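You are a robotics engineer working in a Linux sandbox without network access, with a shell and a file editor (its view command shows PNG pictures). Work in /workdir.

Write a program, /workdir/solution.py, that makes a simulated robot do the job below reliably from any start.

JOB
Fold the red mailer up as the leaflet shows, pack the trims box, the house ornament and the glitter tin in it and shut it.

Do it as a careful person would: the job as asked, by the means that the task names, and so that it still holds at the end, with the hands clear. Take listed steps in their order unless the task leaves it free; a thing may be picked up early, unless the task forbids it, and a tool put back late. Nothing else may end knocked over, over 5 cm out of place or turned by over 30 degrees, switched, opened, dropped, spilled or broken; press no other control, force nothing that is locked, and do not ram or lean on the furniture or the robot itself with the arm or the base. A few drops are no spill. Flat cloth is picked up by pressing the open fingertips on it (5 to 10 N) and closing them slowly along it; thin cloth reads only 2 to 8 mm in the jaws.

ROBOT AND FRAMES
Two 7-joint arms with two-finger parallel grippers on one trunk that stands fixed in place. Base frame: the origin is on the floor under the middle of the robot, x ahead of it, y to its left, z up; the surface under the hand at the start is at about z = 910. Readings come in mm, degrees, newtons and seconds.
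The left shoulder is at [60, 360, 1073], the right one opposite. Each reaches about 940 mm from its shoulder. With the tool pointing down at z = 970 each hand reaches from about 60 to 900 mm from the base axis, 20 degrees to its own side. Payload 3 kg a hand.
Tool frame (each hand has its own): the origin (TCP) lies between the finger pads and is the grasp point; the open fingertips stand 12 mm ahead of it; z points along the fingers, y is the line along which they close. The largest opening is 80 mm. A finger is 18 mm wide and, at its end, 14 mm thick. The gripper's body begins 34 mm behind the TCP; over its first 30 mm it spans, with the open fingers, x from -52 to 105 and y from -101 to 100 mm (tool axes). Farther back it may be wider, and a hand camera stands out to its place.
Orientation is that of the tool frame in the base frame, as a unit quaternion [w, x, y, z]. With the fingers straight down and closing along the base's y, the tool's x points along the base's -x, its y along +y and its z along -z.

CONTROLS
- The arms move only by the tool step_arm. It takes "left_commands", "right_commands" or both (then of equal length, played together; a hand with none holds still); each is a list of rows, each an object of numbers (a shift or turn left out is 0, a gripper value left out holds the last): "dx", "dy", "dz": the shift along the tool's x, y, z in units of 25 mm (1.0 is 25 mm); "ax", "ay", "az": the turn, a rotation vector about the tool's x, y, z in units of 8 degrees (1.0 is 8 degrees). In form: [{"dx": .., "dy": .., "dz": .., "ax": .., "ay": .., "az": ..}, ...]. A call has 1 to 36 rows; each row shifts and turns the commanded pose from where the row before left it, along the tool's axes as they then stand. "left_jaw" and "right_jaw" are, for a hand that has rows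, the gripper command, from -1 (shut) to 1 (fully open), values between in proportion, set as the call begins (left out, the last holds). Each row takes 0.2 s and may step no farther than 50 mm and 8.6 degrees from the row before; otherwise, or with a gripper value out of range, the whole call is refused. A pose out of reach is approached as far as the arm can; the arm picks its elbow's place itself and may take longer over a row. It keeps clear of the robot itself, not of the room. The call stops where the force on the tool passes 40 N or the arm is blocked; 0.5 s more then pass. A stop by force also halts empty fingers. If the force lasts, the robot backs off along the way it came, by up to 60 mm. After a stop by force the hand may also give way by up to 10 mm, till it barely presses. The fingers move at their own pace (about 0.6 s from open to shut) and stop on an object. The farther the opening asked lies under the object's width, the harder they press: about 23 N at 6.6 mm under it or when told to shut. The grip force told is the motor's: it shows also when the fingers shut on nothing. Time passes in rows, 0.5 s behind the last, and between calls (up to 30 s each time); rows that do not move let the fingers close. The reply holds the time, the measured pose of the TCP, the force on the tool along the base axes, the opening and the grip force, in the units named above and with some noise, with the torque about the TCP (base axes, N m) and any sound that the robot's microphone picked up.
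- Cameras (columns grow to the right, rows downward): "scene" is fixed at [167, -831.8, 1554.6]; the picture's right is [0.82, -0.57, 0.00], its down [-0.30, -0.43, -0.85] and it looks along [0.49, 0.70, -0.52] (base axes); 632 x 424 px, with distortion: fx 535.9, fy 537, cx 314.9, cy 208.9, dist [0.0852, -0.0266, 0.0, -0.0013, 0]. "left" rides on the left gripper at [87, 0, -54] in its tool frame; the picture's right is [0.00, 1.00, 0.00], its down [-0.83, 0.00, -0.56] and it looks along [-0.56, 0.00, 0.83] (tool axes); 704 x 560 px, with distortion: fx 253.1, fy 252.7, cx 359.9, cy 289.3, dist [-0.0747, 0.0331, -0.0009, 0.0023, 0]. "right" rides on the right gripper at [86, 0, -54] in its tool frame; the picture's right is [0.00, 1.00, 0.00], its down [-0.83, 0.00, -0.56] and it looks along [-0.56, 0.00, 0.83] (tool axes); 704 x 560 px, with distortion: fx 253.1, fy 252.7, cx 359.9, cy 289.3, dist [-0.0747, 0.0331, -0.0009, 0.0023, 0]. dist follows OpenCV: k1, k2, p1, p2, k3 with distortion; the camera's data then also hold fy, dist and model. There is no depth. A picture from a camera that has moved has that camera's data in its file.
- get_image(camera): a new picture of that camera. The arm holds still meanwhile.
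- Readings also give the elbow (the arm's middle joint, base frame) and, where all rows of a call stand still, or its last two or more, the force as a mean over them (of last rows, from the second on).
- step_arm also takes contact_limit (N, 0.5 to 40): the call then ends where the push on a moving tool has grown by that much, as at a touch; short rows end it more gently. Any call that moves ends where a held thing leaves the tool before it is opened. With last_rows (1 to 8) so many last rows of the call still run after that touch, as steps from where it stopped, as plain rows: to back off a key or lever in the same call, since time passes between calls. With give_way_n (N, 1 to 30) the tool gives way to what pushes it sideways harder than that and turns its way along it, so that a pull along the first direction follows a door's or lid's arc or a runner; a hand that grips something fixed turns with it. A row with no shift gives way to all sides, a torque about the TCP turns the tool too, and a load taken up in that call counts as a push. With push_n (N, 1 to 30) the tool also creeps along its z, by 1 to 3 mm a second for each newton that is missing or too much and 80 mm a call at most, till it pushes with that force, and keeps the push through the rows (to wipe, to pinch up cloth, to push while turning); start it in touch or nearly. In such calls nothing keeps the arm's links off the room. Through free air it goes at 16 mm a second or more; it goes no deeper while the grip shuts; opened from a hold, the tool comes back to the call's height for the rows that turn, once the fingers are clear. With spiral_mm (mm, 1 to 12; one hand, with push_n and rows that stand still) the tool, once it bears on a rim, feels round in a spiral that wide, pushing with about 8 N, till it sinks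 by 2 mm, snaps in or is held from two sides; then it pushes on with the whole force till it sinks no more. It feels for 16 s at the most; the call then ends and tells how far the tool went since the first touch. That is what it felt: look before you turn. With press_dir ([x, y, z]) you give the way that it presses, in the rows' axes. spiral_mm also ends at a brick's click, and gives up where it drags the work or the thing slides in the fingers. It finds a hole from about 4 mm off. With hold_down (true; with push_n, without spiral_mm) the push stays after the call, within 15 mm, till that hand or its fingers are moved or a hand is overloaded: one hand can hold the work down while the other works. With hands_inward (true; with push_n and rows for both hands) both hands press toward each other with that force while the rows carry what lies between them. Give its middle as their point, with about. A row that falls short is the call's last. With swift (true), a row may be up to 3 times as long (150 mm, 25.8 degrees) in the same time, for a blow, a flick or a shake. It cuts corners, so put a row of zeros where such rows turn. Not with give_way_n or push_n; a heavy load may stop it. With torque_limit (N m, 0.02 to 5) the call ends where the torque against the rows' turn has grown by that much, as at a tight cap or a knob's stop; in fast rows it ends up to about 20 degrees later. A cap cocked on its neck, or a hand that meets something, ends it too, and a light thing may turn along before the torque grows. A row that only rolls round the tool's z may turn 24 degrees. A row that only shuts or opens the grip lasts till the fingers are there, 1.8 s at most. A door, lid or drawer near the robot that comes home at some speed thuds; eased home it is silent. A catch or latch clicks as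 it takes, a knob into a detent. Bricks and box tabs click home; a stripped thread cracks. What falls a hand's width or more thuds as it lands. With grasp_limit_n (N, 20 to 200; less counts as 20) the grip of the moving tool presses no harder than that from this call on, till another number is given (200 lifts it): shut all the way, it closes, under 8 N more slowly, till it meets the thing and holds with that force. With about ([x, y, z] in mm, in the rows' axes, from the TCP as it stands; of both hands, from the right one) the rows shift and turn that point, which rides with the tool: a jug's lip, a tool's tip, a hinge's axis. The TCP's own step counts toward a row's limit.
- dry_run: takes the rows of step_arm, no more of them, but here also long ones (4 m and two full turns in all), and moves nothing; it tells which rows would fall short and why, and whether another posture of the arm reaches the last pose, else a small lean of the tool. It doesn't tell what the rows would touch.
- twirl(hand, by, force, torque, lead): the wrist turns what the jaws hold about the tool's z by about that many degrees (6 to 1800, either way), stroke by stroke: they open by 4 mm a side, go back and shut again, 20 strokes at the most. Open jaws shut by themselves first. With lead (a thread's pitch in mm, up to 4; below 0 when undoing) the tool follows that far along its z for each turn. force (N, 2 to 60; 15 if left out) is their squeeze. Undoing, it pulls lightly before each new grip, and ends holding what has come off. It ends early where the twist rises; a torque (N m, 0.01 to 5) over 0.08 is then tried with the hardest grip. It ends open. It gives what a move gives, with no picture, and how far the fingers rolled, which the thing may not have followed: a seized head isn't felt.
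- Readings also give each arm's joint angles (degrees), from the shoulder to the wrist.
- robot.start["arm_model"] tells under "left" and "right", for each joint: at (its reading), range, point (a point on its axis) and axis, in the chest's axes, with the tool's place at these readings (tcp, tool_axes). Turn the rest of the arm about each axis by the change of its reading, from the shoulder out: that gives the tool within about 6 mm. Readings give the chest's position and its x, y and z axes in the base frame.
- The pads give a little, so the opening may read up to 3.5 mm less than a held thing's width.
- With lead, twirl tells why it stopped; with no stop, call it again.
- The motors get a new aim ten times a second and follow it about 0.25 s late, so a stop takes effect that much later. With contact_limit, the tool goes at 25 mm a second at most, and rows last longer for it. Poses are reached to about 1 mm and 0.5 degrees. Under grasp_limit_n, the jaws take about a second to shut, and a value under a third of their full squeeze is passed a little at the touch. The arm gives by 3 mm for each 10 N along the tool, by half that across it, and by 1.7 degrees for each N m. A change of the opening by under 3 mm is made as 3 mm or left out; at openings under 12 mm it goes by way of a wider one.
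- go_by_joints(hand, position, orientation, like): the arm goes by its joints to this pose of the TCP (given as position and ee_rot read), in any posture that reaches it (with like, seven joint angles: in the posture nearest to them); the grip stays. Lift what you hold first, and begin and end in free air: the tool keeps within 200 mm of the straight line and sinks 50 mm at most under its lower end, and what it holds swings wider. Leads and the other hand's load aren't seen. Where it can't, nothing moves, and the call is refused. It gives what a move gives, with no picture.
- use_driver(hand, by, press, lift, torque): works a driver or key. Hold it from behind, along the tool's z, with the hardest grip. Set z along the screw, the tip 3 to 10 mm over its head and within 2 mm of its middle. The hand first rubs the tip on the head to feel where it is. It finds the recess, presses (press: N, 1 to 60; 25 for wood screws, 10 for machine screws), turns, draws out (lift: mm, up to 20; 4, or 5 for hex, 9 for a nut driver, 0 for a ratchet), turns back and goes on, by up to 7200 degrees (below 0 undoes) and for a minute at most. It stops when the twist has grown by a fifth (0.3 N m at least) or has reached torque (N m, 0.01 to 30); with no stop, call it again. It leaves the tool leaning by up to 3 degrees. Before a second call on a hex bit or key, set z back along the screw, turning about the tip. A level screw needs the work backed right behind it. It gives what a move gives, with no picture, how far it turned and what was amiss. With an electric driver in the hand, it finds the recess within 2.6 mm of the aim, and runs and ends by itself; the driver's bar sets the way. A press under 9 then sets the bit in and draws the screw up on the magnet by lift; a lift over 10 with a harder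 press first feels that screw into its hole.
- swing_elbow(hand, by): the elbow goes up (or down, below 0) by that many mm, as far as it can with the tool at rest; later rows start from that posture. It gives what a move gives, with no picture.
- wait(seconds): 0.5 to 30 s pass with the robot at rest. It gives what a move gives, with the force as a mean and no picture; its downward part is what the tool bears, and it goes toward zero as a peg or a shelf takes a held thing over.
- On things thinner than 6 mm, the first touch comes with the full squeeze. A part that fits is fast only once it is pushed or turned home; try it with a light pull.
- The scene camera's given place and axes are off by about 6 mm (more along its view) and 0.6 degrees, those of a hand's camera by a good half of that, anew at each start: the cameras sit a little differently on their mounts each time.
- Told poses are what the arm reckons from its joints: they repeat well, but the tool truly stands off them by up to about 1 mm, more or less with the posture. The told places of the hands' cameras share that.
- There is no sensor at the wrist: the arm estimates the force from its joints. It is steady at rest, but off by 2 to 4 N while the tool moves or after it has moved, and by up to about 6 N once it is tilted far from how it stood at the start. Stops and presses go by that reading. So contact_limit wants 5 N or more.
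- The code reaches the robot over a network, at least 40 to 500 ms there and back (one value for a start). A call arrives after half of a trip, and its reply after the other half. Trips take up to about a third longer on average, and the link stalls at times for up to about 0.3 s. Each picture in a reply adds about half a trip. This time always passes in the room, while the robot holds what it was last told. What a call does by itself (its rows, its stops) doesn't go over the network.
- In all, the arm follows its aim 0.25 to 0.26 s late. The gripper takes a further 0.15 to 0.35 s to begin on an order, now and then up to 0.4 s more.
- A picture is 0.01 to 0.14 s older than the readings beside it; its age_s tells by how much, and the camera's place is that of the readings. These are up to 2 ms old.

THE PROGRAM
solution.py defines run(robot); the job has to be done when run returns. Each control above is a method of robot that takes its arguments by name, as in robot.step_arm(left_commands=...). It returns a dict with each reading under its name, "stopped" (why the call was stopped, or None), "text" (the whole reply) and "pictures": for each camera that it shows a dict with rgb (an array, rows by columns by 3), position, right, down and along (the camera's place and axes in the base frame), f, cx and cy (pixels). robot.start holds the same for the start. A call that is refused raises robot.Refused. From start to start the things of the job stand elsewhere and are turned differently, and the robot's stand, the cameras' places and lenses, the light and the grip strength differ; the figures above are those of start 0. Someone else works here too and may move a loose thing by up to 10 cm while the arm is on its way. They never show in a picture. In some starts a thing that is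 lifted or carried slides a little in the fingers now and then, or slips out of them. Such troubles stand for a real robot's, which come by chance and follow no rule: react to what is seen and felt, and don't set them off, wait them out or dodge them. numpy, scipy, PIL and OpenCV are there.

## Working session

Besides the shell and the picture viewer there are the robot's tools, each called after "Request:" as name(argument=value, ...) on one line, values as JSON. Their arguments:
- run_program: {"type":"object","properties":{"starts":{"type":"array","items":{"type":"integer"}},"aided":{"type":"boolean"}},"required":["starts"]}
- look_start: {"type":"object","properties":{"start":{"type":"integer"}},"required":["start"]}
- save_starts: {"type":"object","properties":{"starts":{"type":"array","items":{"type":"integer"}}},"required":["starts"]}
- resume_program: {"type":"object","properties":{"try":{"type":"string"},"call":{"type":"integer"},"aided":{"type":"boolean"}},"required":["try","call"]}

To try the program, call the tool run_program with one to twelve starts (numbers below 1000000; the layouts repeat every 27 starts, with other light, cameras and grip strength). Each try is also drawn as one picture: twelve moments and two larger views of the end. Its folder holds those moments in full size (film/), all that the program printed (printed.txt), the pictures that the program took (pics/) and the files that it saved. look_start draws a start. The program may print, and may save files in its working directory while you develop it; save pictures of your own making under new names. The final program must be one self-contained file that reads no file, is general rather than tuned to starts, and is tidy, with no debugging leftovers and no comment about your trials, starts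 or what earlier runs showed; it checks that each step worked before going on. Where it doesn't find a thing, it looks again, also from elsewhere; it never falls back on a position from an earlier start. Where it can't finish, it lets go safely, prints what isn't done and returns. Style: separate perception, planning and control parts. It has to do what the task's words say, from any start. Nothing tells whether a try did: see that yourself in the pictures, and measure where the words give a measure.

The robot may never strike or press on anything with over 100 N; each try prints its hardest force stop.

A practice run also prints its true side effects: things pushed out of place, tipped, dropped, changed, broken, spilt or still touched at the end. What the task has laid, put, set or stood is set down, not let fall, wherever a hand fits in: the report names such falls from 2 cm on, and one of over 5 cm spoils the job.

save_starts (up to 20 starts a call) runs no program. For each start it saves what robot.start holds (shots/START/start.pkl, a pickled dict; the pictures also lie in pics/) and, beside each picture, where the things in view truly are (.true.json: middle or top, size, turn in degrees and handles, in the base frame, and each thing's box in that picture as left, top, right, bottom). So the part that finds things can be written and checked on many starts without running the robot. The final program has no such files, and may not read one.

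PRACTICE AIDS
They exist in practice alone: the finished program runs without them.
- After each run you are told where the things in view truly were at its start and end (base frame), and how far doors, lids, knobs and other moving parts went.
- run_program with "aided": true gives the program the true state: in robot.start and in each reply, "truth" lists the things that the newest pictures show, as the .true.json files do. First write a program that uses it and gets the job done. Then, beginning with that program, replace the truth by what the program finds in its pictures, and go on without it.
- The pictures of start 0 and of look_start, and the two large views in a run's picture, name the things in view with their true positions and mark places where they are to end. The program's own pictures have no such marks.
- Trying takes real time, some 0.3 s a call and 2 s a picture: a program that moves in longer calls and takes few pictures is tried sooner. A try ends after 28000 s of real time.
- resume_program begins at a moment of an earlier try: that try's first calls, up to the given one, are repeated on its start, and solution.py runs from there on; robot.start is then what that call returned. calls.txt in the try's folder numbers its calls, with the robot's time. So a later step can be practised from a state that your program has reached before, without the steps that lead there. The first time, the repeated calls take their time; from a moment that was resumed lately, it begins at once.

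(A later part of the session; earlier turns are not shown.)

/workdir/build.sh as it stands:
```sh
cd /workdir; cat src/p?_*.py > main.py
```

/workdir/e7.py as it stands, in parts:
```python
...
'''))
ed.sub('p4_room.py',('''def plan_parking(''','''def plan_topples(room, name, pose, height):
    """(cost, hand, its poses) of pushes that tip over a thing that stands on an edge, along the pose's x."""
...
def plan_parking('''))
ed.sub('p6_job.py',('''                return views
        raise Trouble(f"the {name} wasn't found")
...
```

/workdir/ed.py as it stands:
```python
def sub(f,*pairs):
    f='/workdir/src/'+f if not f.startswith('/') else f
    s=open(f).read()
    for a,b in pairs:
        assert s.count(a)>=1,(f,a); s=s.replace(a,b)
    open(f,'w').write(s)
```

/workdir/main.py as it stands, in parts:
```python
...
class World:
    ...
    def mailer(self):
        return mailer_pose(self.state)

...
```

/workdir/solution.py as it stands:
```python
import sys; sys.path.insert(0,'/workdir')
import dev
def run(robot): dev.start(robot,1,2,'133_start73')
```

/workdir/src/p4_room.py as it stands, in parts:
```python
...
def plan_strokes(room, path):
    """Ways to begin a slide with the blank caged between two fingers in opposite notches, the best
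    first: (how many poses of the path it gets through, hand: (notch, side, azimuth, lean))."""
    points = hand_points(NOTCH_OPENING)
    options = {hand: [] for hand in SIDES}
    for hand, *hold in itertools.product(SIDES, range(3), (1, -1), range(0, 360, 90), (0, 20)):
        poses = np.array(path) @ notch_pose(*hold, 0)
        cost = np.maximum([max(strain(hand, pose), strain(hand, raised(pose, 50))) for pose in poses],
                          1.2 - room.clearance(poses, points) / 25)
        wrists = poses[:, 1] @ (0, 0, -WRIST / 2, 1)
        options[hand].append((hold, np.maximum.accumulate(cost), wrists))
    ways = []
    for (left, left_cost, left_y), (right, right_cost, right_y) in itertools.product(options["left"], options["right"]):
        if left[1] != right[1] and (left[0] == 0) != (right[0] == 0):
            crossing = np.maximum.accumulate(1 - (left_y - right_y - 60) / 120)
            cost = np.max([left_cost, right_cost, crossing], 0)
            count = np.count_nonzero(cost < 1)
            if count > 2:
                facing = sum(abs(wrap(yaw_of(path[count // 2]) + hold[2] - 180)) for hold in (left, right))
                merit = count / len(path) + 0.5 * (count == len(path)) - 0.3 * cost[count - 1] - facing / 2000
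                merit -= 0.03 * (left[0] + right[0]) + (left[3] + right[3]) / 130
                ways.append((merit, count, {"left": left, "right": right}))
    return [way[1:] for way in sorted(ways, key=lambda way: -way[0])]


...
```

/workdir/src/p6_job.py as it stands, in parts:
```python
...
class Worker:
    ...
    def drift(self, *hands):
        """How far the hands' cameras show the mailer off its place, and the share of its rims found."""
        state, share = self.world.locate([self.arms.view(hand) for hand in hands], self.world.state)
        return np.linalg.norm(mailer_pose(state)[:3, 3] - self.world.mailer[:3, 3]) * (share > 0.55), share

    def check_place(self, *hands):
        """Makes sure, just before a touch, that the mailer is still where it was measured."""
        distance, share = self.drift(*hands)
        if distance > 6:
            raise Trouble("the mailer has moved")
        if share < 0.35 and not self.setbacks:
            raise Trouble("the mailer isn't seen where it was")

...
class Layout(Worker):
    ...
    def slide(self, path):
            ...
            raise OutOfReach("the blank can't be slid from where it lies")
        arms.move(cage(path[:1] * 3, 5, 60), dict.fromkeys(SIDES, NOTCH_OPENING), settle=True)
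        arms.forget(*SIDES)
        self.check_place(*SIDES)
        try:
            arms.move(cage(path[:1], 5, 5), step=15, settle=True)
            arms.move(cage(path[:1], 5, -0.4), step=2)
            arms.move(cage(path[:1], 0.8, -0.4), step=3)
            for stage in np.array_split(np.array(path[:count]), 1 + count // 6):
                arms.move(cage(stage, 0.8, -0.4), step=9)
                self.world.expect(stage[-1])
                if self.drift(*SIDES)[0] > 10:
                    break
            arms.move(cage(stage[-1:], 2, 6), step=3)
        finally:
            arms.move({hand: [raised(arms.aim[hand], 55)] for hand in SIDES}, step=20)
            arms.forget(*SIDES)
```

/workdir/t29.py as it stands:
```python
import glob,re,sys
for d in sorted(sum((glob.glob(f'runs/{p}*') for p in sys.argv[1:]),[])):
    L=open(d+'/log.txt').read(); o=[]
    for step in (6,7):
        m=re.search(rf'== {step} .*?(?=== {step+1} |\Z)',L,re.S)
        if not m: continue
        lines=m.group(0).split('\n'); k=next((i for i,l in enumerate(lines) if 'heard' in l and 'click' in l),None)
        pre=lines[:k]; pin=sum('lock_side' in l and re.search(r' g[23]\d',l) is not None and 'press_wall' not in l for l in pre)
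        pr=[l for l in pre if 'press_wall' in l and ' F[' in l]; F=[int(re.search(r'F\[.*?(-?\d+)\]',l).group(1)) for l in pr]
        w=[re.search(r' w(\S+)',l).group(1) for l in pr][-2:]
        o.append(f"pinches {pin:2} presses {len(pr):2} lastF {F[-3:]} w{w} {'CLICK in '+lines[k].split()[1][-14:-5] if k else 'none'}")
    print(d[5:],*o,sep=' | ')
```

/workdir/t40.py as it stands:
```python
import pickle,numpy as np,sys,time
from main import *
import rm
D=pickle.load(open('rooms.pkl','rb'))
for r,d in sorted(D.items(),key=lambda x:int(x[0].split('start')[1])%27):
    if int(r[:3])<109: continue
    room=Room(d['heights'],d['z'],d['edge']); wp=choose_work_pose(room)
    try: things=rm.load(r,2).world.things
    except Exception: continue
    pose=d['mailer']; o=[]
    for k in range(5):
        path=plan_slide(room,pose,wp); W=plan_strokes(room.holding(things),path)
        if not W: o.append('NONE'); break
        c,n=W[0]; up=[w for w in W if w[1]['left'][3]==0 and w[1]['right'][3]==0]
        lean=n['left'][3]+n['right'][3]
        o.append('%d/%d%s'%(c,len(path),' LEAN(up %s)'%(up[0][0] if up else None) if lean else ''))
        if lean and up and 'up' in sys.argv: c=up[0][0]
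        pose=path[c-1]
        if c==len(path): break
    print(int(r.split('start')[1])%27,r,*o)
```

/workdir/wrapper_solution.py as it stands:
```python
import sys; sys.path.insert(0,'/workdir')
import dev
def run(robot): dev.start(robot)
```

```bash
cd /workdir && python - <<'E'
import ed
ed.sub('p6_job.py',("self.world.mailer[:3, 3]) * (share > 0.55), share","self.world.mailer[:3, 3]), share"),
("        if distance > 6:\n","        if share > 0.55 and distance > 6:\n"),("1 + count // 6","1 + count // 5"))
ed.sub('p4_room.py',("(left[3] + right[3]) / 130","(left[3] + right[3]) / 15"))
E
bash build.sh; python t40.py | grep -v '^[0-9]* [0-9_a-z]* [0-9]*/[0-9]*$'; python t29.py 133; grep -h -B3 -A3 'force on the tool\|40 N' runs/133_start7[49]/log.txt | cut -c1-200 | sed 's/| \[.*//' | head -40
```

```text
5 109_start32 21/38 18/18
6 109_start33 26/43 18/18
15 129_start69 35/53 19/19
22 133_start76 11/32 22/22
24 133_start78 28/44 17/17
133_start72 | pinches  3 presses  0 lastF [] w[] CLICK in lock_side | pinches  4 presses  2 lastF [13, 20] w['9.4', '9.4'] CLICK in ress_wall
133_start73 | pinches  3 presses 29 lastF [30, 32, 32] w['9.5', '9.7'] CLICK in ress_wall | pinches  0 presses  0 lastF [] w[] CLICK in lock_side
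133_start74 | pinches  5 presses  1 lastF [10] w['9.6'] CLICK in ress_wall | pinches  5 presses  1 lastF [10] w['9.4'] CLICK in ress_wall
133_start75 | pinches 11 presses 42 lastF [6, 19, 28] w['9.2', '9.9'] CLICK in ress_wall | pinches  5 presses  1 lastF [15] w['9.4'] CLICK in ress_wall
133_start76 | pinches  2 presses  0 lastF [] w[] CLICK in lock_side | pinches  4 presses  9 lastF [31, 6, 14] w['10.1', '9.6'] CLICK in ress_wall
133_start77 | pinches  1 presses  1 lastF [11] w['9.6'] CLICK in ress_wall | pinches  1 presses  0 lastF [] w[] CLICK in lock_side
133_start78 | pinches  2 presses  1 lastF [11] w['9.5'] CLICK in ress_wall | pinches  2 presses  1 lastF [18] w['9.5'] CLICK in ress_wall
133_start79 | pinches  2 presses  1 lastF [12] w['9.5'] CLICK in ress_wall | pinches  4 presses  9 lastF [30, 1, 11] w['10.3', '9.6'] CLICK in ress_wall
133_start80 | pinches  4 presses  1 lastF [15] w['9.5'] CLICK in ress_wall | pinches  5 presses  9 lastF [31, 5, 15] w['10.0', '9.5'] CLICK in ress_wall
133_start81 | pinches  2 presses  0 lastF [] w[] CLICK in lock_side | pinches  2 presses  2 lastF [17, 28] w['9.2', '9.4'] CLICK in ress_wall
133_start82 | pinches  0 presses  0 lastF [] w[] CLICK in lock_side | pinches  0 presses  0 lastF [] w[] CLICK in lock_side
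133_start83 | pinches  0 presses  2 lastF [14, 22] w['9.4', '9.4'] CLICK in ress_wall | pinches  0 presses  1 lastF [15] w['9.6'] CLICK in ress_wall
  .#142 t=233 raise_back_wall>crease_back_wall:2147 l p[ 643  251 1039] F[-2 -1 -2] w80.1 g0 llw=4 row=2 rfe=-5 l=2 bw=47 
  .#144 t=239 raise_back_wall>crease_back_wall:2148 l p[465 248 995] F[-1  0  3] w80.1 g0 llw=6 lfe=-5 rbe=-1 rfe=-5 l=8 lbe=-1 
  .#146 t=240 crease_back_wall>ease_off:1614 r p[556 -60 927] F[-2  0 -2] w59.5 g0 llw=6 lfe=-5 rbe=-2 rfe=-5 l=7 lbe=-2 
  #146 crease_back_wall>ease_off:1614 stopped in row 2 (right hand): the force on the tool passed its limit at 40 N (the readings are from after the
  .#148 t=248 crease_back_wall>ease_off:1616 r p[ 556  -59 1035] F[ 0  0 -4] w59.8 g0 llw=5 lfe=-5 l=7 lbe=-3 fw=80 
  .#149 t=250 crease_back_wall>ease_off:1616 r p[ 556  -59 1047] F[ 0  0 -3] w59.8 g0 llw=5 lfe=-5 l=7 lbe=-3 fw=80 
  .#151 t=254 raise_back_wall>crease_back_wall:2151 r p[585 110 972] F[ 0 -1 -2] w0.0 g17 llw=5 bw=136 lfe=-5 l=6 rbe=-3 fw=80 lbe=-3 
--
  .#171 t=258 raise_back_wall>crease_back_wall:2147 l p[ 646  309 1039] F[2 1 0] w80.0 g1 llw=4 rfe=-6 l=2 bw=48 
  .#173 t=263 raise_back_wall>crease_back_wall:2148 l p[467 308 994] F[ 3 -1  2] w80.0 g1 llw=9 lfe=-7 rbe=-1 rfe=-6 lbe=-1 
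  .#175 t=264 crease_back_wall>ease_off:1614 r p[556  -3 927] F[2 0 1] w59.6 g0 llw=8 lfe=-7 rbe=-2 rfe=-6 lbe=-2 
  #175 crease_back_wall>ease_off:1614 stopped in row 2 (right hand): the force on the tool passed its limit at 40 N (the readings are from after the
  .#177 t=272 crease_back_wall>ease_off:1616 r p[ 556   -2 1035] F[2 0 0] w59.8 g0 llw=7 lfe=-7 lbe=-4 l=7 fw=80 
  .#178 t=273 crease_back_wall>ease_off:1616 r p[ 556   -2 1047] F[2 0 0] w59.8 g0 llw=7 lfe=-7 lbe=-4 l=7 fw=80 
  .#180 t=277 raise_back_wall>crease_back_wall:2151 r p[586 168 972] F[1 0 1] w0.0 g18 llw=6 bw=137 lfe=-7 l=6 rbe=-4 fw=80 lbe=-4 
```

```bash
cd /workdir && cat src/p5_control.py | sed -n '1,75p;125,215p'; grep -B12 -A1 '#146 crease' runs/133_start74/log.txt | cut -c1-250 | sed 's/| \[.*//'
```

```text
# =================================================================================================
# Control
# =================================================================================================

class OutOfReach(Trouble):
    """The arm can't follow a path; nothing of its last part was moved."""


class LostGrip(Trouble):
    """What a hand held has left its fingers."""


def rotation_between(a, b):
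    return Rotation.from_matrix(a[:3, :3].T @ b[:3, :3]).as_rotvec(degrees=True)


def lean_and_azimuth(pose, hand):
    """The hand's lean as a rotation vector, and its camera's azimuth within the wrist's range."""
    z = pose[:3, 2]
    axis = np.cross((0, 0, -1.0), z)
    size = np.linalg.norm(axis)
    lean = axis / max(size, 1e-9) * bearing(-z[2], size)
    x = Rotation.from_rotvec(-lean, degrees=True).apply(pose[:3, 0])
    lowest = (-70 if hand == "left" else -290) - 60 * z[1]
    return lean, (bearing(x[0], x[1]) - lowest) % 360 + lowest


def between(a, b, hand, step, swing=7.5, least=1):
    """Poses from a to b, no more than a step and a swing apart, b included."""
    way, rotation = b[:3, 3] - a[:3, 3], rotation_between(a, b)
    angle = np.linalg.norm(rotation)
    if angle < 25:
        def axes(k):
            return a[:3, :3] @ Rotation.from_rotvec(rotation * k, degrees=True).as_matrix()
    else:
        (lean, azimuth), (end_lean, end_azimuth) = lean_and_azimuth(a, hand), lean_and_azimuth(b, hand)
        angle = abs(end_azimuth - azimuth) + np.linalg.norm(end_lean - lean)

        def axes(k):
            leaning = Rotation.from_rotvec(lean + (end_lean - lean) * k, degrees=True).as_matrix()
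            return leaning @ downward(azimuth + (end_azimuth - azimuth) * k)[:3, :3]
    count = int(np.ceil(max(np.linalg.norm(way) / step, angle / swing, least) - 1e-6))
    return [make_pose(a[:3, 3] + way * k, axes(k)) for k in np.arange(1, count + 1) / count]


def rows_along(poses):
    rows = []
    for a, b in zip(poses, poses[1:]):
        values = [*apply(inverse(a), b[:3, 3]) / 25, *rotation_between(a, b) / 8]
        rows.append(dict(zip(("dx", "dy", "dz", "ax", "ay", "az"), map(float, values))))
    return rows


ELBOW_UP = (0, -25, 20, 143, 35, 36, -45)        # joint angles of either arm at its lookout
ELBOW_OUT = (-80, 45, 125, 142, -55, 40, 30)


class Arms:
    """Moves the hands along base frame poses and keeps the newest readings."""

    ROWS = 36

    def __init__(self, robot):
        self.robot, self.reading = robot, robot.start
        self.aim = {hand: self.pose(hand) for hand in SIDES}
        self.asked = dict.fromkeys(SIDES, OPEN)
        self.leaning = {}                        # hand: how its aim was shifted to press straight
        self.trail = []                          # (poses, openings) that lead back to free air
        self.clicks = 0

    def pose(self, hand):
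        quaternion = np.roll(self.reading[f"{hand}_ee_rot"], -1)
        return make_pose(self.reading[f"{hand}_position"], Rotation.from_quat(quaternion).as_matrix())

            if "held thing" not in stop:
                raise Trouble(stop.split(";")[0])
            if carrying:
                self.forget(*paths)
                raise LostGrip("the thing left the fingers")
            ahead = self._fill(ahead, step)
        if settle:
            self.aim.update({hand: self.pose(hand) for hand in paths})

    def take_posture(self, hand, joints):
        """Keeps the tool's pose, in free air, and bends the arm about as the joint angles say."""
        if np.abs(np.subtract(self.reading[f"{hand}_joint angles"], joints)[[0, 2]]).max() < 45:
            return
        quaternion = np.roll(Rotation.from_matrix(self.aim[hand][:3, :3]).as_quat(), 1)
        try:
            self.reading = self.robot.go_by_joints(hand=hand, position=self.aim[hand][:3, 3].tolist(),
                                                   orientation=quaternion.tolist(), like=list(joints))
        except self.robot.Refused:
            return
        self.aim[hand] = self.pose(hand)

    def set_jaws(self, hand, opening, rows=4):
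        """Gives the fingers time to get to the opening or to meet something. Tells where they are."""
        self.move({hand: [self.aim[hand]] * rows}, {hand: opening})
        return self.opening(hand)

    def press(self, hand, pose, force):
        """Presses down at the pose and stays so, without dragging what is under the fingers."""
        self.move({hand: [raised(pose, 3)]})
        options = dict(press_dir=[float(-a) for a in pose[2, :3]], hold_down=True)
        self.leaning[hand] = np.zeros(3)
        for push in (9, force):
            self.move({hand: [self.aim[hand]] * 5}, push_n=push, **options)
        self.leaning[hand] = self.force(hand) * (0.3, 0.3, 0)
        self.move({hand: [shift(*self.leaning[hand]) @ self.aim[hand]] * 2}, push_n=force, **options)
        del self.trail[-3:]

    def ease_off(self, hand, height=20.0):
        """Ends a press."""
        start = shift(*-self.leaning.pop(hand)) @ self.aim[hand]
        try:
            self.move({hand: [raised(start, 9), raised(start, 9 + height)]}, step=3, settle=True)
        except Trouble:
            self.move({hand: [raised(self.aim[hand], height)]}, step=3, settle=True)
        self.trail.pop()

    def forget(self, *hands):
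        """The hands are in free air, so their ways there need never be gone back."""
        for (poses, _), hand in itertools.product(self.trail, hands):
            poses.pop(hand, None)
        self.trail = [entry for entry in self.trail if entry[0]]

    def go_back(self):
        """Takes the hands back the way they came, opening them where they had closed."""
        for hand in list(self.leaning):
            self.ease_off(hand)
        trail = list(self.trail)
        for poses, openings in reversed(trail):
            try:
                self.move({hand: path[::-1] for hand, path in poses.items()}, step=20)
                for hand in poses:
                    if openings[hand] > self.asked[hand]:
                        self.set_jaws(hand, openings[hand])
            except Trouble:
                continue
        self.trail = []

    def _fill(self, paths, step, swing=7.5):
        """Lists of poses, a row apart, that lead the hands through their paths in step."""
        filled = {hand: [self.aim[hand]] for hand in paths}
        for index in range(max(map(len, paths.values()))):
            legs = {hand: (filled[hand][-1], path[min(index, len(path) - 1)], hand, step, swing)
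                    for hand, path in paths.items()}
            count = max(len(between(*leg)) for leg in legs.values())
            for hand, leg in legs.items():
                filled[hand] += between(*leg, count)
        return {hand: poses[1:] for hand, poses in filled.items()}

    def _in_reach(self, commands):
        try:
            return self.robot.dry_run(**commands)["text"].startswith("every row is in reach")
        except self.robot.Refused:
            return False

    @staticmethod
    def _heard(reply):
        return "".join(line for line in reply["text"].splitlines() if line.startswith("heard"))

  .#129 t=209 hold_down>press:1605 r p[549 109 925] F[-2 -3 24] w59.3 g0 llw=10 fw=80 bw=52 rfe=-5 l=3 
  .#130 t=210 hold_down>press:1607 r p[549 109 925] F[ 1  0 25] w59.3 g0 llw=10 fw=80 bw=52 rfe=-5 l=3 
  .#132 t=214 raise_back_wall>crease_back_wall:2138 l p[ 670  252 1019] F[-8 -2 -2] w2.9 g22 llw=10 fw=80 bw=53 rfe=-5 l=1 
  .#134 t=221 crease_back_wall>ease_off:1614 r p[ 547  108 1008] F[ 0  1 -3] w59.8 g0 llw=9 fw=80 bw=47 l=5 rfe=-5 
  .#136 t=225 raise_back_wall>crease_back_wall:2140 r p[555 -60 978] F[ 1  1 -2] w59.8 g0 llw=9 rfe=-5 l=5 bw=47 
  .#137 t=226 hold_down>press:1601 r p[556 -60 931] F[ 0  1 -2] w59.8 g0 llw=9 rfe=-5 l=5 bw=47 
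  .#138 t=228 hold_down>press:1605 r p[556 -60 927] F[-1  1  9] w59.8 g0 llw=9 rfe=-5 l=5 bw=48 
  .#139 t=230 hold_down>press:1605 r p[556 -60 927] F[-5 -1 24] w59.8 g0 llw=9 rfe=-5 l=5 bw=49 
  .#140 t=231 hold_down>press:1607 r p[556 -60 927] F[-1  1 24] w59.8 g0 llw=9 rfe=-5 l=5 bw=49 
  .#142 t=233 raise_back_wall>crease_back_wall:2147 l p[ 643  251 1039] F[-2 -1 -2] w80.1 g0 llw=4 row=2 rfe=-5 l=2 bw=47 
  .#144 t=239 raise_back_wall>crease_back_wall:2148 l p[465 248 995] F[-1  0  3] w80.1 g0 llw=6 lfe=-5 rbe=-1 rfe=-5 l=8 lbe=-1 
  .#146 t=240 crease_back_wall>ease_off:1614 r p[556 -60 927] F[-2  0 -2] w59.5 g0 llw=6 lfe=-5 rbe=-2 rfe=-5 l=7 lbe=-2 
  #146 crease_back_wall>ease_off:1614 stopped in row 2 (right hand): the force on the tool passed its limit at 40 N (the readings are from after the
  .#148 t=248 crease_back_wall>ease_off:1616 r p[ 556  -59 1035] F[ 0  0 -4] w59.8 g0 llw=5 lfe=-5 l=7 lbe=-3 fw=80 
```

```bash
cd /workdir && bash build.sh && cp wrapper_solution.py solution.py && rm -rf src_bak9 && cp -r src src_bak9 && cat last.sh tr.sh
```

```text
# bash last.sh RUN [tail] [pattern]: the log without single moves
for d in /workdir/runs/$1*; do echo "-- $(basename $d) $(grep -a '^Trying' $d/printed.txt | cut -c1-150 | tr '\n' ' ')"; grep -v '^  \.#' $d/log.txt | grep -E "${3:-.}" | tail -n ${2:-200} | cut -c1-${W:-190}; done
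# bash tr.sh RUN [before] : the moves before each trouble
for d in /workdir/runs/$1*; do echo "-- $(basename $d) $(tail -1 $d/log.txt | cut -c1-60)"; grep -aE -B${2:-4} "${3:-TROUBLE|Traceback}" $d/log.txt | sed -E 's/ \| \[.*//' | cut -c1-${W:-170}; done
```

Request:
run_program(starts=[84,85,86,87,88,89,90,91,92,93,94,95], aided=true)

```text
start 84: the program ran to its end; ended at 982 s after 615 calls; force stops 0; side effects: none; picture: runs/143_start84/film.png
truly, at the start (base frame, mm): red mailer middle [544.0, 33.0, 911.0], turned -87.0 degrees; trims box middle [801.0, -123.0, 919.0], turned 152.0 degrees; red mailer inside top [548.0, 33.0, 913.0], turned -87.0 degrees; house ornament middle [611.0, -285.0, 919.0], turned -99.0 degrees; glitter tin middle [794.0, -245.0, 919.0], turned 31.0 degrees; snowy tree middle [565.0, -357.0, 957.0], turned -90.0 degrees; red door gable middle [502.0, -450.0, 975.0], turned -135.0 degrees; snowy tree middle [618.0, -410.0, 957.0], turned -90.0 degrees; window wall middle [472.0, -420.0, 949.0], turned -135.0 degrees; blue window gable middle [531.0, -479.0, 975.0], turned -135.0 degrees; window wall middle [442.0, -390.0, 949.0], turned -135.0 degrees; red mailer left back ear middle [625.0, 156.0, 911.0], turned to 0.0 degrees (shut 90.0, open 0.0); red mailer left outer wall middle [538.0, 165.0, 911.0], turned to -0.0 degrees (shut 90.0, open 0.0); red mailer left wall top middle [536.0, 203.0, 911.0], turned to 0.0 degrees (shut 90.0, open 0.0); red mailer left inner wall middle [534.0, 239.0, 911.0], turned to 0.0 degrees (shut 90.0, open 0.0); wall holder middle [487.0, -435.0, 919.0], turned -135.0 degrees
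truly, at the end (base frame, mm): red mailer right wall top middle [559.0, -8.0, 980.0], turned to 89.6 degrees (shut 90.0, open 0.0); red mailer left wall top middle [562.0, 183.0, 980.0], turned to 89.2 degrees (shut 90.0, open 0.0); red mailer right front ear middle [528.0, -7.0, 944.0], turned to 89.5 degrees (shut 90.0, open 0.0); red mailer left front ear middle [532.0, 183.0, 944.0], turned to 89.5 degrees (shut 90.0, open 0.0); red mailer right lid wing middle [561.0, 1.0, 952.0], turned to 91.5 degrees (shut 90.0, open 0.0); red mailer left lid wing middle [563.0, 174.0, 952.0], turned to 90.8 degrees (shut 90.0, open 0.0); red mailer right outer wall middle [559.0, -11.0, 946.0], turned to 89.6 degrees (shut 90.0, open 0.0); red mailer left outer wall middle [562.0, 186.0, 946.0], turned to 89.6 degrees (shut 90.0, open 0.0); red mailer right inner wall middle [559.0, -4.0, 946.0], turned to 89.8 degrees (shut 90.0, open 0.0); red mailer left inner wall middle [562.0, 179.0, 946.0], turned to 90.2 degrees (shut 90.0, open 0.0); red mailer lid middle [561.0, 87.0, 977.0], turned to 91.3 degrees (shut 90.0, open 0.0); red mailer front wall middle [506.0, 88.0, 945.0], turned to 89.3 degrees (shut 90.0, open 0.0); red mailer tuck flap middle [509.0, 88.0, 945.0], turned to 88.4 degrees (shut 90.0, open 0.0); dishwasher tablet middle [620.0, 360.0, 917.0], turned -66.0 degrees; dishwasher tablet middle [635.0, 420.0, 917.0], turned -78.0 degrees; dishwasher program dial middle [453.0, 315.0, 797.0], turned to 0.0 degrees (shut 0.0, open 240.0)
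truly, parts that move: red mailer left back ear turns from 90 (shut) to 0 (open) degrees: 0 at the start, -24 to 131 on the way, 89.5 at the end; red mailer left outer wall turns from 90 (shut) to 0 (open) degrees: -0 at the start, -0 to 90.4 on the way, 89.6 at the end; red mailer left wall top turns from 90 (shut) to 0 (open) degrees: 0 at the start, -0.1 to 99 on the way, 89.2 at the end; red mailer left inner wall turns from 90 (shut) to 0 (open) degrees: 0 at the start, 0 to 107.6 on the way, 90.2 at the end; red mailer right outer wall turns from 90 (shut) to 0 (open) degrees: -0 at the start, -1.7 to 90.3 on the way, 89.6 at the end; red mailer right wall top turns from 90 (shut) to 0 (open) degrees: 0 at the start, -0.6 to 98.1 on the way, 89.6 at the end; red mailer right back ear turns from 90 (shut) to 0 (open) degrees: 0 at the start, -24 to 134.4 on the way, 89.5 at the end; red mailer right inner wall turns from 90 (shut) to 0 (open) degrees: 0 at the start, 0 to 106.3 on the way, 89.8 at the end

start 85: the program ran to its end; ended at 1025 s after 611 calls; force stops 0; side effects: none; picture: runs/143_start85/film.png
truly, at the start (base frame, mm): red mailer middle [636.0, 121.0, 911.0], turned -96.0 degrees; trims box middle [799.0, -124.0, 919.0], turned -98.0 degrees; red mailer inside top [640.0, 120.0, 913.0], turned -96.0 degrees; house ornament middle [598.0, -211.0, 919.0], turned -33.0 degrees; glitter tin middle [725.0, -208.0, 919.0], turned -158.0 degrees; window wall middle [492.0, -340.0, 949.0], turned -135.0 degrees; window wall middle [522.0, -370.0, 949.0], turned -135.0 degrees; red mailer left outer wall middle [650.0, 252.0, 911.0], turned to -0.0 degrees (shut 90.0, open 0.0); red mailer left front ear middle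 [562.0, 248.0, 911.0], turned to -0.0 degrees (shut 90.0, open 0.0); red mailer front wall middle [548.0, 130.0, 911.0], turned to 0.0 degrees (shut 90.0, open 0.0); red mailer left wall top middle [654.0, 289.0, 911.0], turned to 0.0 degrees (shut 90.0, open 0.0); red door gable middle [552.0, -400.0, 975.0], turned -135.0 degrees; red mailer left back ear middle [734.0, 230.0, 911.0], turned to 0.0 degrees (shut 90.0, open 0.0); snowy tree middle [615.0, -307.0, 957.0], turned -90.0 degrees; red mailer back wall middle [723.0, 111.0, 911.0], turned to -0.0 degrees (shut 90.0, open 0.0); red mailer left inner wall middle [658.0, 326.0, 911.0], turned to 0.0 degrees (shut 90.0, open 0.0)
truly, at the end (base frame, mm): red mailer right wall top middle [578.0, 0.0, 980.0], turned to 88.9 degrees (shut 90.0, open 0.0); red mailer left wall top middle [576.0, 190.0, 980.0], turned to 88.8 degrees (shut 90.0, open 0.0); red mailer right front ear middle [547.0, -1.0, 944.0], turned to 89.5 degrees (shut 90.0, open 0.0); red mailer left front ear middle [545.0, 190.0, 944.0], turned to 89.5 degrees (shut 90.0, open 0.0); red mailer right lid wing middle [579.0, 9.0, 954.0], turned to 92.0 degrees (shut 90.0, open 0.0); red mailer left lid wing middle [577.0, 181.0, 954.0], turned to 91.1 degrees (shut 90.0, open 0.0); red mailer left outer wall middle [575.0, 193.0, 946.0], turned to 89.6 degrees (shut 90.0, open 0.0); red mailer right outer wall middle [578.0, -4.0, 946.0], turned to 89.6 degrees (shut 90.0, open 0.0); red mailer right inner wall middle [578.0, 3.0, 946.0], turned to 90.5 degrees (shut 90.0, open 0.0); red mailer left inner wall middle [576.0, 186.0, 946.0], turned to 90.5 degrees (shut 90.0, open 0.0); red mailer lid middle [577.0, 95.0, 979.0], turned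 to 89.7 degrees (shut 90.0, open 0.0); red mailer tuck flap middle [525.0, 94.0, 947.0], turned to 89.9 degrees (shut 90.0, open 0.0); red mailer front wall middle [522.0, 94.0, 945.0], turned to 89.2 degrees (shut 90.0, open 0.0); red mailer back wall middle [630.0, 95.0, 946.0], turned to 91.1 degrees (shut 90.0, open 0.0); window wall middle [492.0, -340.0, 949.0], turned -135.0 degrees; dishwasher tablet middle [670.0, 410.0, 917.0], turned -66.0 degrees
truly, parts that move: red mailer left outer wall turns from 90 (shut) to 0 (open) degrees: -0 at the start, -0 to 90.4 on the way, 89.6 at the end; red mailer left front ear turns from 90 (shut) to 0 (open) degrees: -0 at the start, -27.9 to 124.5 on the way, 89.5 at the end; red mailer front wall turns from 90 (shut) to 0 (open) degrees: 0 at the start, 0 to 147.4 on the way, 89.2 at the end; red mailer left wall top turns from 90 (shut) to 0 (open) degrees: 0 at the start, 0 to 99 on the way, 88.8 at the end; red mailer left back ear turns from 90 (shut) to 0 (open) degrees: 0 at the start, -26.7 to 133.1 on the way, 89.5 at the end; red mailer back wall turns from 90 (shut) to 0 (open) degrees: -0 at the start, -0 to 148.1 on the way, 91.1 at the end; red mailer left inner wall turns from 90 (shut) to 0 (open) degrees: 0 at the start, 0 to 110.1 on the way, 90.5 at the end; red mailer right wall top turns from 90 (shut) to 0 (open) degrees: 0 at the start, -0.5 to 98.8 on the way, 88.9 at the end

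start 86: the program ran to its end; ended at 1124 s after 684 calls; force stops 0; side effects: none; picture: runs/143_start86/film.png
truly, at the start (base frame, mm): red mailer middle [684.0, 62.0, 911.0], turned 21.0 degrees; trims box middle [745.0, -137.0, 919.0], turned 99.0 degrees; red mailer inside top [682.0, 66.0, 913.0], turned 21.0 degrees; house ornament middle [531.0, -139.0, 919.0], turned -147.0 degrees; glitter tin middle [637.0, -220.0, 919.0], turned 6.0 degrees; red mailer left lid wing middle [517.0, 185.0, 911.0], turned to 0.0 degrees (shut 90.0, open 0.0); red mailer left back ear middle [542.0, 101.0, 911.0], turned to 0.0 degrees (shut 90.0, open 0.0); red mailer lid middle [622.0, 225.0, 911.0], turned to -0.0 degrees (shut 90.0, open 0.0); red mailer tuck flap middle [592.0, 303.0, 911.0], turned to -0.0 degrees (shut 90.0, open 0.0); red mailer back wall middle [652.0, 145.0, 911.0], turned to -0.0 degrees (shut 90.0, open 0.0); blue window gable middle [531.0, -429.0, 975.0], turned -135.0 degrees; red door gable middle [502.0, -400.0, 975.0], turned -135.0 degrees; red mailer left outer wall middle [560.0, 15.0, 911.0], turned to -0.0 degrees (shut 90.0, open 0.0); snowy tree middle [618.0, -360.0, 957.0], turned -90.0 degrees; window wall middle [472.0, -370.0, 949.0], turned -135.0 degrees; red mailer left wall top middle [525.0, 2.0, 911.0], turned to -0.0 degrees (shut 90.0, open 0.0)
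truly, at the end (base frame, mm): red mailer right wall top middle [560.0, 4.0, 980.0], turned to 88.6 degrees (shut 90.0, open 0.0); red mailer left wall top middle [558.0, 195.0, 980.0], turned to 88.5 degrees (shut 90.0, open 0.0); red mailer right front ear middle [529.0, 4.0, 944.0], turned to 89.5 degrees (shut 90.0, open 0.0); red mailer left front ear middle [528.0, 194.0, 944.0], turned to 89.5 degrees (shut 90.0, open 0.0); red mailer right lid wing middle [561.0, 13.0, 952.0], turned to 90.9 degrees (shut 90.0, open 0.0); red mailer left lid wing middle [560.0, 186.0, 952.0], turned to 91.6 degrees (shut 90.0, open 0.0); red mailer right outer wall middle [560.0, 1.0, 946.0], turned to 89.6 degrees (shut 90.0, open 0.0); red mailer left outer wall middle [558.0, 198.0, 946.0], turned to 89.6 degrees (shut 90.0, open 0.0); red mailer right inner wall middle [560.0, 8.0, 946.0], turned to 90.8 degrees (shut 90.0, open 0.0); red mailer left inner wall middle [558.0, 191.0, 946.0], turned to 90.9 degrees (shut 90.0, open 0.0); red mailer lid middle [559.0, 100.0, 978.0], turned to 91.0 degrees (shut 90.0, open 0.0); red mailer front wall middle [504.0, 99.0, 945.0], turned to 89.2 degrees (shut 90.0, open 0.0); red mailer tuck flap middle [507.0, 99.0, 945.0], turned to 88.6 degrees (shut 90.0, open 0.0); dishwasher tablet middle [620.0, 410.0, 917.0], turned -66.0 degrees; window wall middle [442.0, -340.0, 949.0], turned -135.0 degrees; snowy tree middle [565.0, -307.0, 957.0], turned -90.0 degrees
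truly, parts that move: red mailer left lid wing turns from 90 (shut) to 0 (open) degrees: 0 at the start, -0.9 to 170.9 on the way, 91.6 at the end; red mailer left back ear turns from 90 (shut) to 0 (open) degrees: 0 at the start, -27.5 to 135.5 on the way, 89.5 at the end; red mailer lid turns from 90 (shut) to 0 (open) degrees: -0 at the start, -6.7 to 91 on the way, 91 at the end; red mailer tuck flap turns from 90 (shut) to 0 (open) degrees: -0 at the start, -1.5 to 113.8 on the way, 88.6 at the end; red mailer back wall turns from 90 (shut) to 0 (open) degrees: -0 at the start, -0.1 to 148.4 on the way, 91.1 at the end; red mailer left outer wall turns from 90 (shut) to 0 (open) degrees: -0 at the start, -0.1 to 90.4 on the way, 89.6 at the end; red mailer left wall top turns from 90 (shut) to 0 (open) degrees: -0 at the start, -0 to 99.3 on the way, 88.5 at the end; red mailer left front ear turns from 90 (shut) to 0 (open) degrees: -0 at the start, -22.7 to 127.3 on the way, 89.5 at the end

start 87: the program ran to its end; ended at 1124 s after 693 calls; force stops 0; side effects: none; picture: runs/143_start87/film.png
truly, at the start (base frame, mm): red mailer middle [607.0, 73.0, 911.0], turned 34.0 degrees; trims box middle [734.0, -160.0, 919.0], turned -176.0 degrees; red mailer inside top [605.0, 76.0, 913.0], turned 34.0 degrees; house ornament middle [606.0, -186.0, 919.0], turned 161.0 degrees; glitter tin middle [870.0, -53.0, 919.0], turned 12.0 degrees; snowy tree middle [565.0, -307.0, 957.0], turned -90.0 degrees; red door gable middle [502.0, -400.0, 975.0], turned -135.0 degrees; window wall middle [472.0, -370.0, 949.0], turned -135.0 degrees; window wall middle [442.0, -340.0, 949.0], turned -135.0 degrees; blue window gable middle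 [531.0, -430.0, 975.0], turned -135.0 degrees; snowy tree middle [618.0, -360.0, 957.0], turned -90.0 degrees; red mailer lid middle [510.0, 218.0, 911.0], turned to -0.0 degrees (shut 90.0, open 0.0); red mailer back wall middle [558.0, 146.0, 911.0], turned to -0.0 degrees (shut 90.0, open 0.0); wall holder middle [487.0, -385.0, 919.0], turned -135.0 degrees; red mailer left lid wing middle [417.0, 155.0, 911.0], turned to 0.0 degrees (shut 90.0, open 0.0); red mailer tuck flap middle [464.0, 287.0, 911.0], turned to -0.0 degrees (shut 90.0, open 0.0)
truly, at the end (base frame, mm): red mailer right wall top middle [559.0, 2.0, 980.0], turned to 88.8 degrees (shut 90.0, open 0.0); red mailer left wall top middle [558.0, 192.0, 980.0], turned to 88.7 degrees (shut 90.0, open 0.0); red mailer right front ear middle [529.0, 2.0, 944.0], turned to 89.5 degrees (shut 90.0, open 0.0); red mailer left front ear middle [527.0, 192.0, 944.0], turned to 89.5 degrees (shut 90.0, open 0.0); red mailer right lid wing middle [560.0, 11.0, 953.0], turned to 91.7 degrees (shut 90.0, open 0.0); red mailer left lid wing middle [559.0, 183.0, 953.0], turned to 91.7 degrees (shut 90.0, open 0.0); red mailer right outer wall middle [559.0, -1.0, 946.0], turned to 89.6 degrees (shut 90.0, open 0.0); red mailer right inner wall middle [559.0, 6.0, 946.0], turned to 90.6 degrees (shut 90.0, open 0.0); red mailer left outer wall middle [558.0, 196.0, 946.0], turned to 89.6 degrees (shut 90.0, open 0.0); red mailer left inner wall middle [558.0, 188.0, 946.0], turned to 90.7 degrees (shut 90.0, open 0.0); red mailer lid middle [559.0, 97.0, 978.0], turned to 90.4 degrees (shut 90.0, open 0.0); red mailer tuck flap middle [507.0, 97.0, 946.0], turned to 89.3 degrees (shut 90.0, open 0.0);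 red mailer front wall middle [504.0, 97.0, 945.0], turned to 89.2 degrees (shut 90.0, open 0.0); red mailer back wall middle [612.0, 97.0, 946.0], turned to 91.1 degrees (shut 90.0, open 0.0); dishwasher tablet middle [620.0, 410.0, 917.0], turned -66.0 degrees; window wall middle [442.0, -340.0, 949.0], turned -135.0 degrees
truly, parts that move: red mailer lid turns from 90 (shut) to 0 (open) degrees: -0 at the start, -6.9 to 90.4 on the way, 90.4 at the end; red mailer back wall turns from 90 (shut) to 0 (open) degrees: -0 at the start, -0.3 to 148.9 on the way, 91.1 at the end; red mailer left lid wing turns from 90 (shut) to 0 (open) degrees: 0 at the start, -1.1 to 171.6 on the way, 91.7 at the end; red mailer tuck flap turns from 90 (shut) to 0 (open) degrees: -0 at the start, -0 to 111.4 on the way, 89.3 at the end; red mailer left front ear turns from 90 (shut) to 0 (open) degrees: -0 at the start, -27.8 to 122.7 on the way, 89.5 at the end; red mailer right lid wing turns from 90 (shut) to 0 (open) degrees: 0 at the start, -1.4 to 171.5 on the way, 91.7 at the end; red mailer left outer wall turns from 90 (shut) to 0 (open) degrees: -0 at the start, -0.3 to 90.3 on the way, 89.6 at the end; red mailer front wall turns from 90 (shut) to 0 (open) degrees: 0 at the start, -0.1 to 146.9 on the way, 89.2 at the end

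start 88: the program ran to its end; ended at 1251 s after 645 calls; force stops 0; side effects: none; picture: runs/143_start88/film.png
truly, at the start (base frame, mm): red mailer middle [662.0, 99.0, 911.0], turned -70.0 degrees; trims box middle [624.0, -204.0, 919.0], turned -88.0 degrees; red mailer inside top [666.0, 100.0, 913.0], turned -70.0 degrees; house ornament middle [511.0, -281.0, 919.0], turned 54.0 degrees; glitter tin middle [800.0, -138.0, 919.0], turned -178.0 degrees; window wall middle [442.0, -390.0, 949.0], turned -135.0 degrees; red door gable middle [502.0, -450.0, 975.0], turned -135.0 degrees; window wall middle [472.0, -420.0, 949.0], turned -135.0 degrees; snowy tree middle [565.0, -357.0, 957.0], turned -90.0 degrees; blue window gable middle [531.0, -479.0, 975.0], turned -135.0 degrees; wall holder middle [487.0, -435.0, 919.0], turned -135.0 degrees; snowy tree middle [618.0, -410.0, 957.0], turned -90.0 degrees; red mailer left outer wall middle [617.0, 223.0, 911.0], turned to -0.0 degrees (shut 90.0, open 0.0); red mailer left wall top middle [604.0, 258.0, 911.0], turned to 0.0 degrees (shut 90.0, open 0.0); red mailer left inner wall middle [592.0, 293.0, 911.0], turned to 0.0 degrees (shut 90.0, open 0.0); red mailer left front ear middle [540.0, 181.0, 911.0], turned to -0.0 degrees (shut 90.0, open 0.0)
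truly, at the end (base frame, mm): red mailer right wall top middle [563.0, 5.0, 980.0], turned to 89.0 degrees (shut 90.0, open 0.0); red mailer left wall top middle [561.0, 195.0, 980.0], turned to 89.8 degrees (shut 90.0, open 0.0); red mailer left front ear middle [530.0, 195.0, 944.0], turned to 89.5 degrees (shut 90.0, open 0.0); red mailer right lid wing middle [564.0, 14.0, 953.0], turned to 93.1 degrees (shut 90.0, open 0.0); red mailer left lid wing middle [562.0, 186.0, 953.0], turned to 93.2 degrees (shut 90.0, open 0.0); red mailer right outer wall middle [563.0, 2.0, 946.0], turned to 89.6 degrees (shut 90.0, open 0.0); red mailer left outer wall middle [561.0, 199.0, 946.0], turned to 89.6 degrees (shut 90.0, open 0.0); red mailer right inner wall middle [563.0, 9.0, 946.0], turned to 90.4 degrees (shut 90.0, open 0.0); red mailer left inner wall middle [561.0, 192.0, 946.0], turned to 89.6 degrees (shut 90.0, open 0.0); red mailer lid middle [562.0, 100.0, 978.0], turned to 90.9 degrees (shut 90.0, open 0.0); red mailer front wall middle [507.0, 100.0, 945.0], turned to 89.3 degrees (shut 90.0, open 0.0); red mailer tuck flap middle [510.0, 100.0, 945.0], turned to 88.7 degrees (shut 90.0, open 0.0); dishwasher tablet middle [620.0, 360.0, 917.0], turned -66.0 degrees; dishwasher tablet middle [635.0, 420.0, 917.0], turned -78.0 degrees; dishwasher program dial middle [453.0, 315.0, 797.0], turned to 0.0 degrees (shut 0.0, open 240.0); dishwasher tablet middle [620.0, 480.0, 917.0], turned -90.0 degrees
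truly, parts that move: red mailer left outer wall turns from 90 (shut) to 0 (open) degrees: -0 at the start, -0 to 90.4 on the way, 89.6 at the end; red mailer left wall top turns from 90 (shut) to 0 (open) degrees: 0 at the start, 0 to 99 on the way, 89.8 at the end; red mailer left inner wall turns from 90 (shut) to 0 (open) degrees: 0 at the start, 0 to 109.2 on the way, 89.6 at the end; red mailer left front ear turns from 90 (shut) to 0 (open) degrees: -0 at the start, -32.7 to 126.3 on the way, 89.5 at the end; red mailer right front ear turns from 90 (shut) to 0 (open) degrees: -0 at the start, -32.7 to 126.2 on the way, 89.5 at the end; red mailer right outer wall turns from 90 (shut) to 0 (open) degrees: -0 at the start, -2.2 to 90.4 on the way, 89.6 at the end; red mailer left back ear turns from 90 (shut) to 0 (open) degrees: 0 at the start, -25.8 to 135.7 on the way, 89.5 at the end; red mailer right wall top turns from 90 (shut) to 0 (open) degrees: 0 at the start, -0.4 to 98.9 on the way, 89 at the end

start 89: the program ran to its end; ended at 961 s after 662 calls; force stops 0; side effects: none; picture: runs/143_start89/film.png
truly, at the start (base frame, mm): red mailer middle [592.0, 110.0, 911.0], turned -81.0 degrees; trims box middle [813.0, -120.0, 919.0], turned -32.0 degrees; red mailer inside top [596.0, 110.0, 913.0], turned -81.0 degrees; house ornament middle [565.0, -229.0, 919.0], turned 170.0 degrees; glitter tin middle [659.0, -187.0, 919.0], turned 65.0 degrees; red mailer left outer wall middle [570.0, 240.0, 911.0], turned to -0.0 degrees (shut 90.0, open 0.0); red mailer left back ear middle [658.0, 241.0, 911.0], turned to 0.0 degrees (shut 90.0, open 0.0); red mailer left wall top middle [564.0, 277.0, 911.0], turned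 to 0.0 degrees (shut 90.0, open 0.0); red mailer back wall middle [679.0, 124.0, 911.0], turned to -0.0 degrees (shut 90.0, open 0.0); red mailer left inner wall middle [558.0, 314.0, 911.0], turned to 0.0 degrees (shut 90.0, open 0.0); red mailer left front ear middle [487.0, 213.0, 911.0], turned to -0.0 degrees (shut 90.0, open 0.0); red mailer left lid wing middle [745.0, 249.0, 911.0], turned to 0.0 degrees (shut 90.0, open 0.0); red mailer front wall middle [505.0, 95.0, 911.0], turned to -0.0 degrees (shut 90.0, open 0.0); red mailer lid middle [764.0, 138.0, 911.0], turned to -0.0 degrees (shut 90.0, open 0.0); window wall middle [492.0, -340.0, 949.0], turned -135.0 degrees; red door gable middle [552.0, -400.0, 975.0], turned -135.0 degrees
truly, at the end (base frame, mm): red mailer right wall top middle [573.0, 6.0, 980.0], turned to 88.3 degrees (shut 90.0, open 0.0); red mailer left wall top middle [573.0, 196.0, 980.0], turned to 88.8 degrees (shut 90.0, open 0.0); red mailer right front ear middle [543.0, 6.0, 944.0], turned to 89.5 degrees (shut 90.0, open 0.0); red mailer left front ear middle [542.0, 196.0, 944.0], turned to 89.5 degrees (shut 90.0, open 0.0); red mailer right lid wing middle [575.0, 14.0, 953.0], turned to 90.1 degrees (shut 90.0, open 0.0); red mailer left lid wing middle [574.0, 188.0, 953.0], turned to 90.6 degrees (shut 90.0, open 0.0); red mailer right outer wall middle [573.0, 3.0, 946.0], turned to 89.6 degrees (shut 90.0, open 0.0); red mailer left outer wall middle [573.0, 200.0, 946.0], turned to 89.6 degrees (shut 90.0, open 0.0); red mailer right inner wall middle [573.0, 10.0, 946.0], turned to 91.1 degrees (shut 90.0, open 0.0); red mailer left inner wall middle [573.0, 193.0, 946.0], turned to 90.6 degrees (shut 90.0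, open 0.0); red mailer lid middle [573.0, 101.0, 978.0], turned to 90.8 degrees (shut 90.0, open 0.0); red mailer front wall middle [519.0, 101.0, 945.0], turned to 89.2 degrees (shut 90.0, open 0.0); red mailer tuck flap middle [522.0, 101.0, 945.0], turned to 88.8 degrees (shut 90.0, open 0.0); window wall middle [492.0, -340.0, 949.0], turned -135.0 degrees; dishwasher tablet middle [670.0, 410.0, 917.0], turned -66.0 degrees; snowy tree middle [615.0, -307.0, 957.0], turned -90.0 degrees
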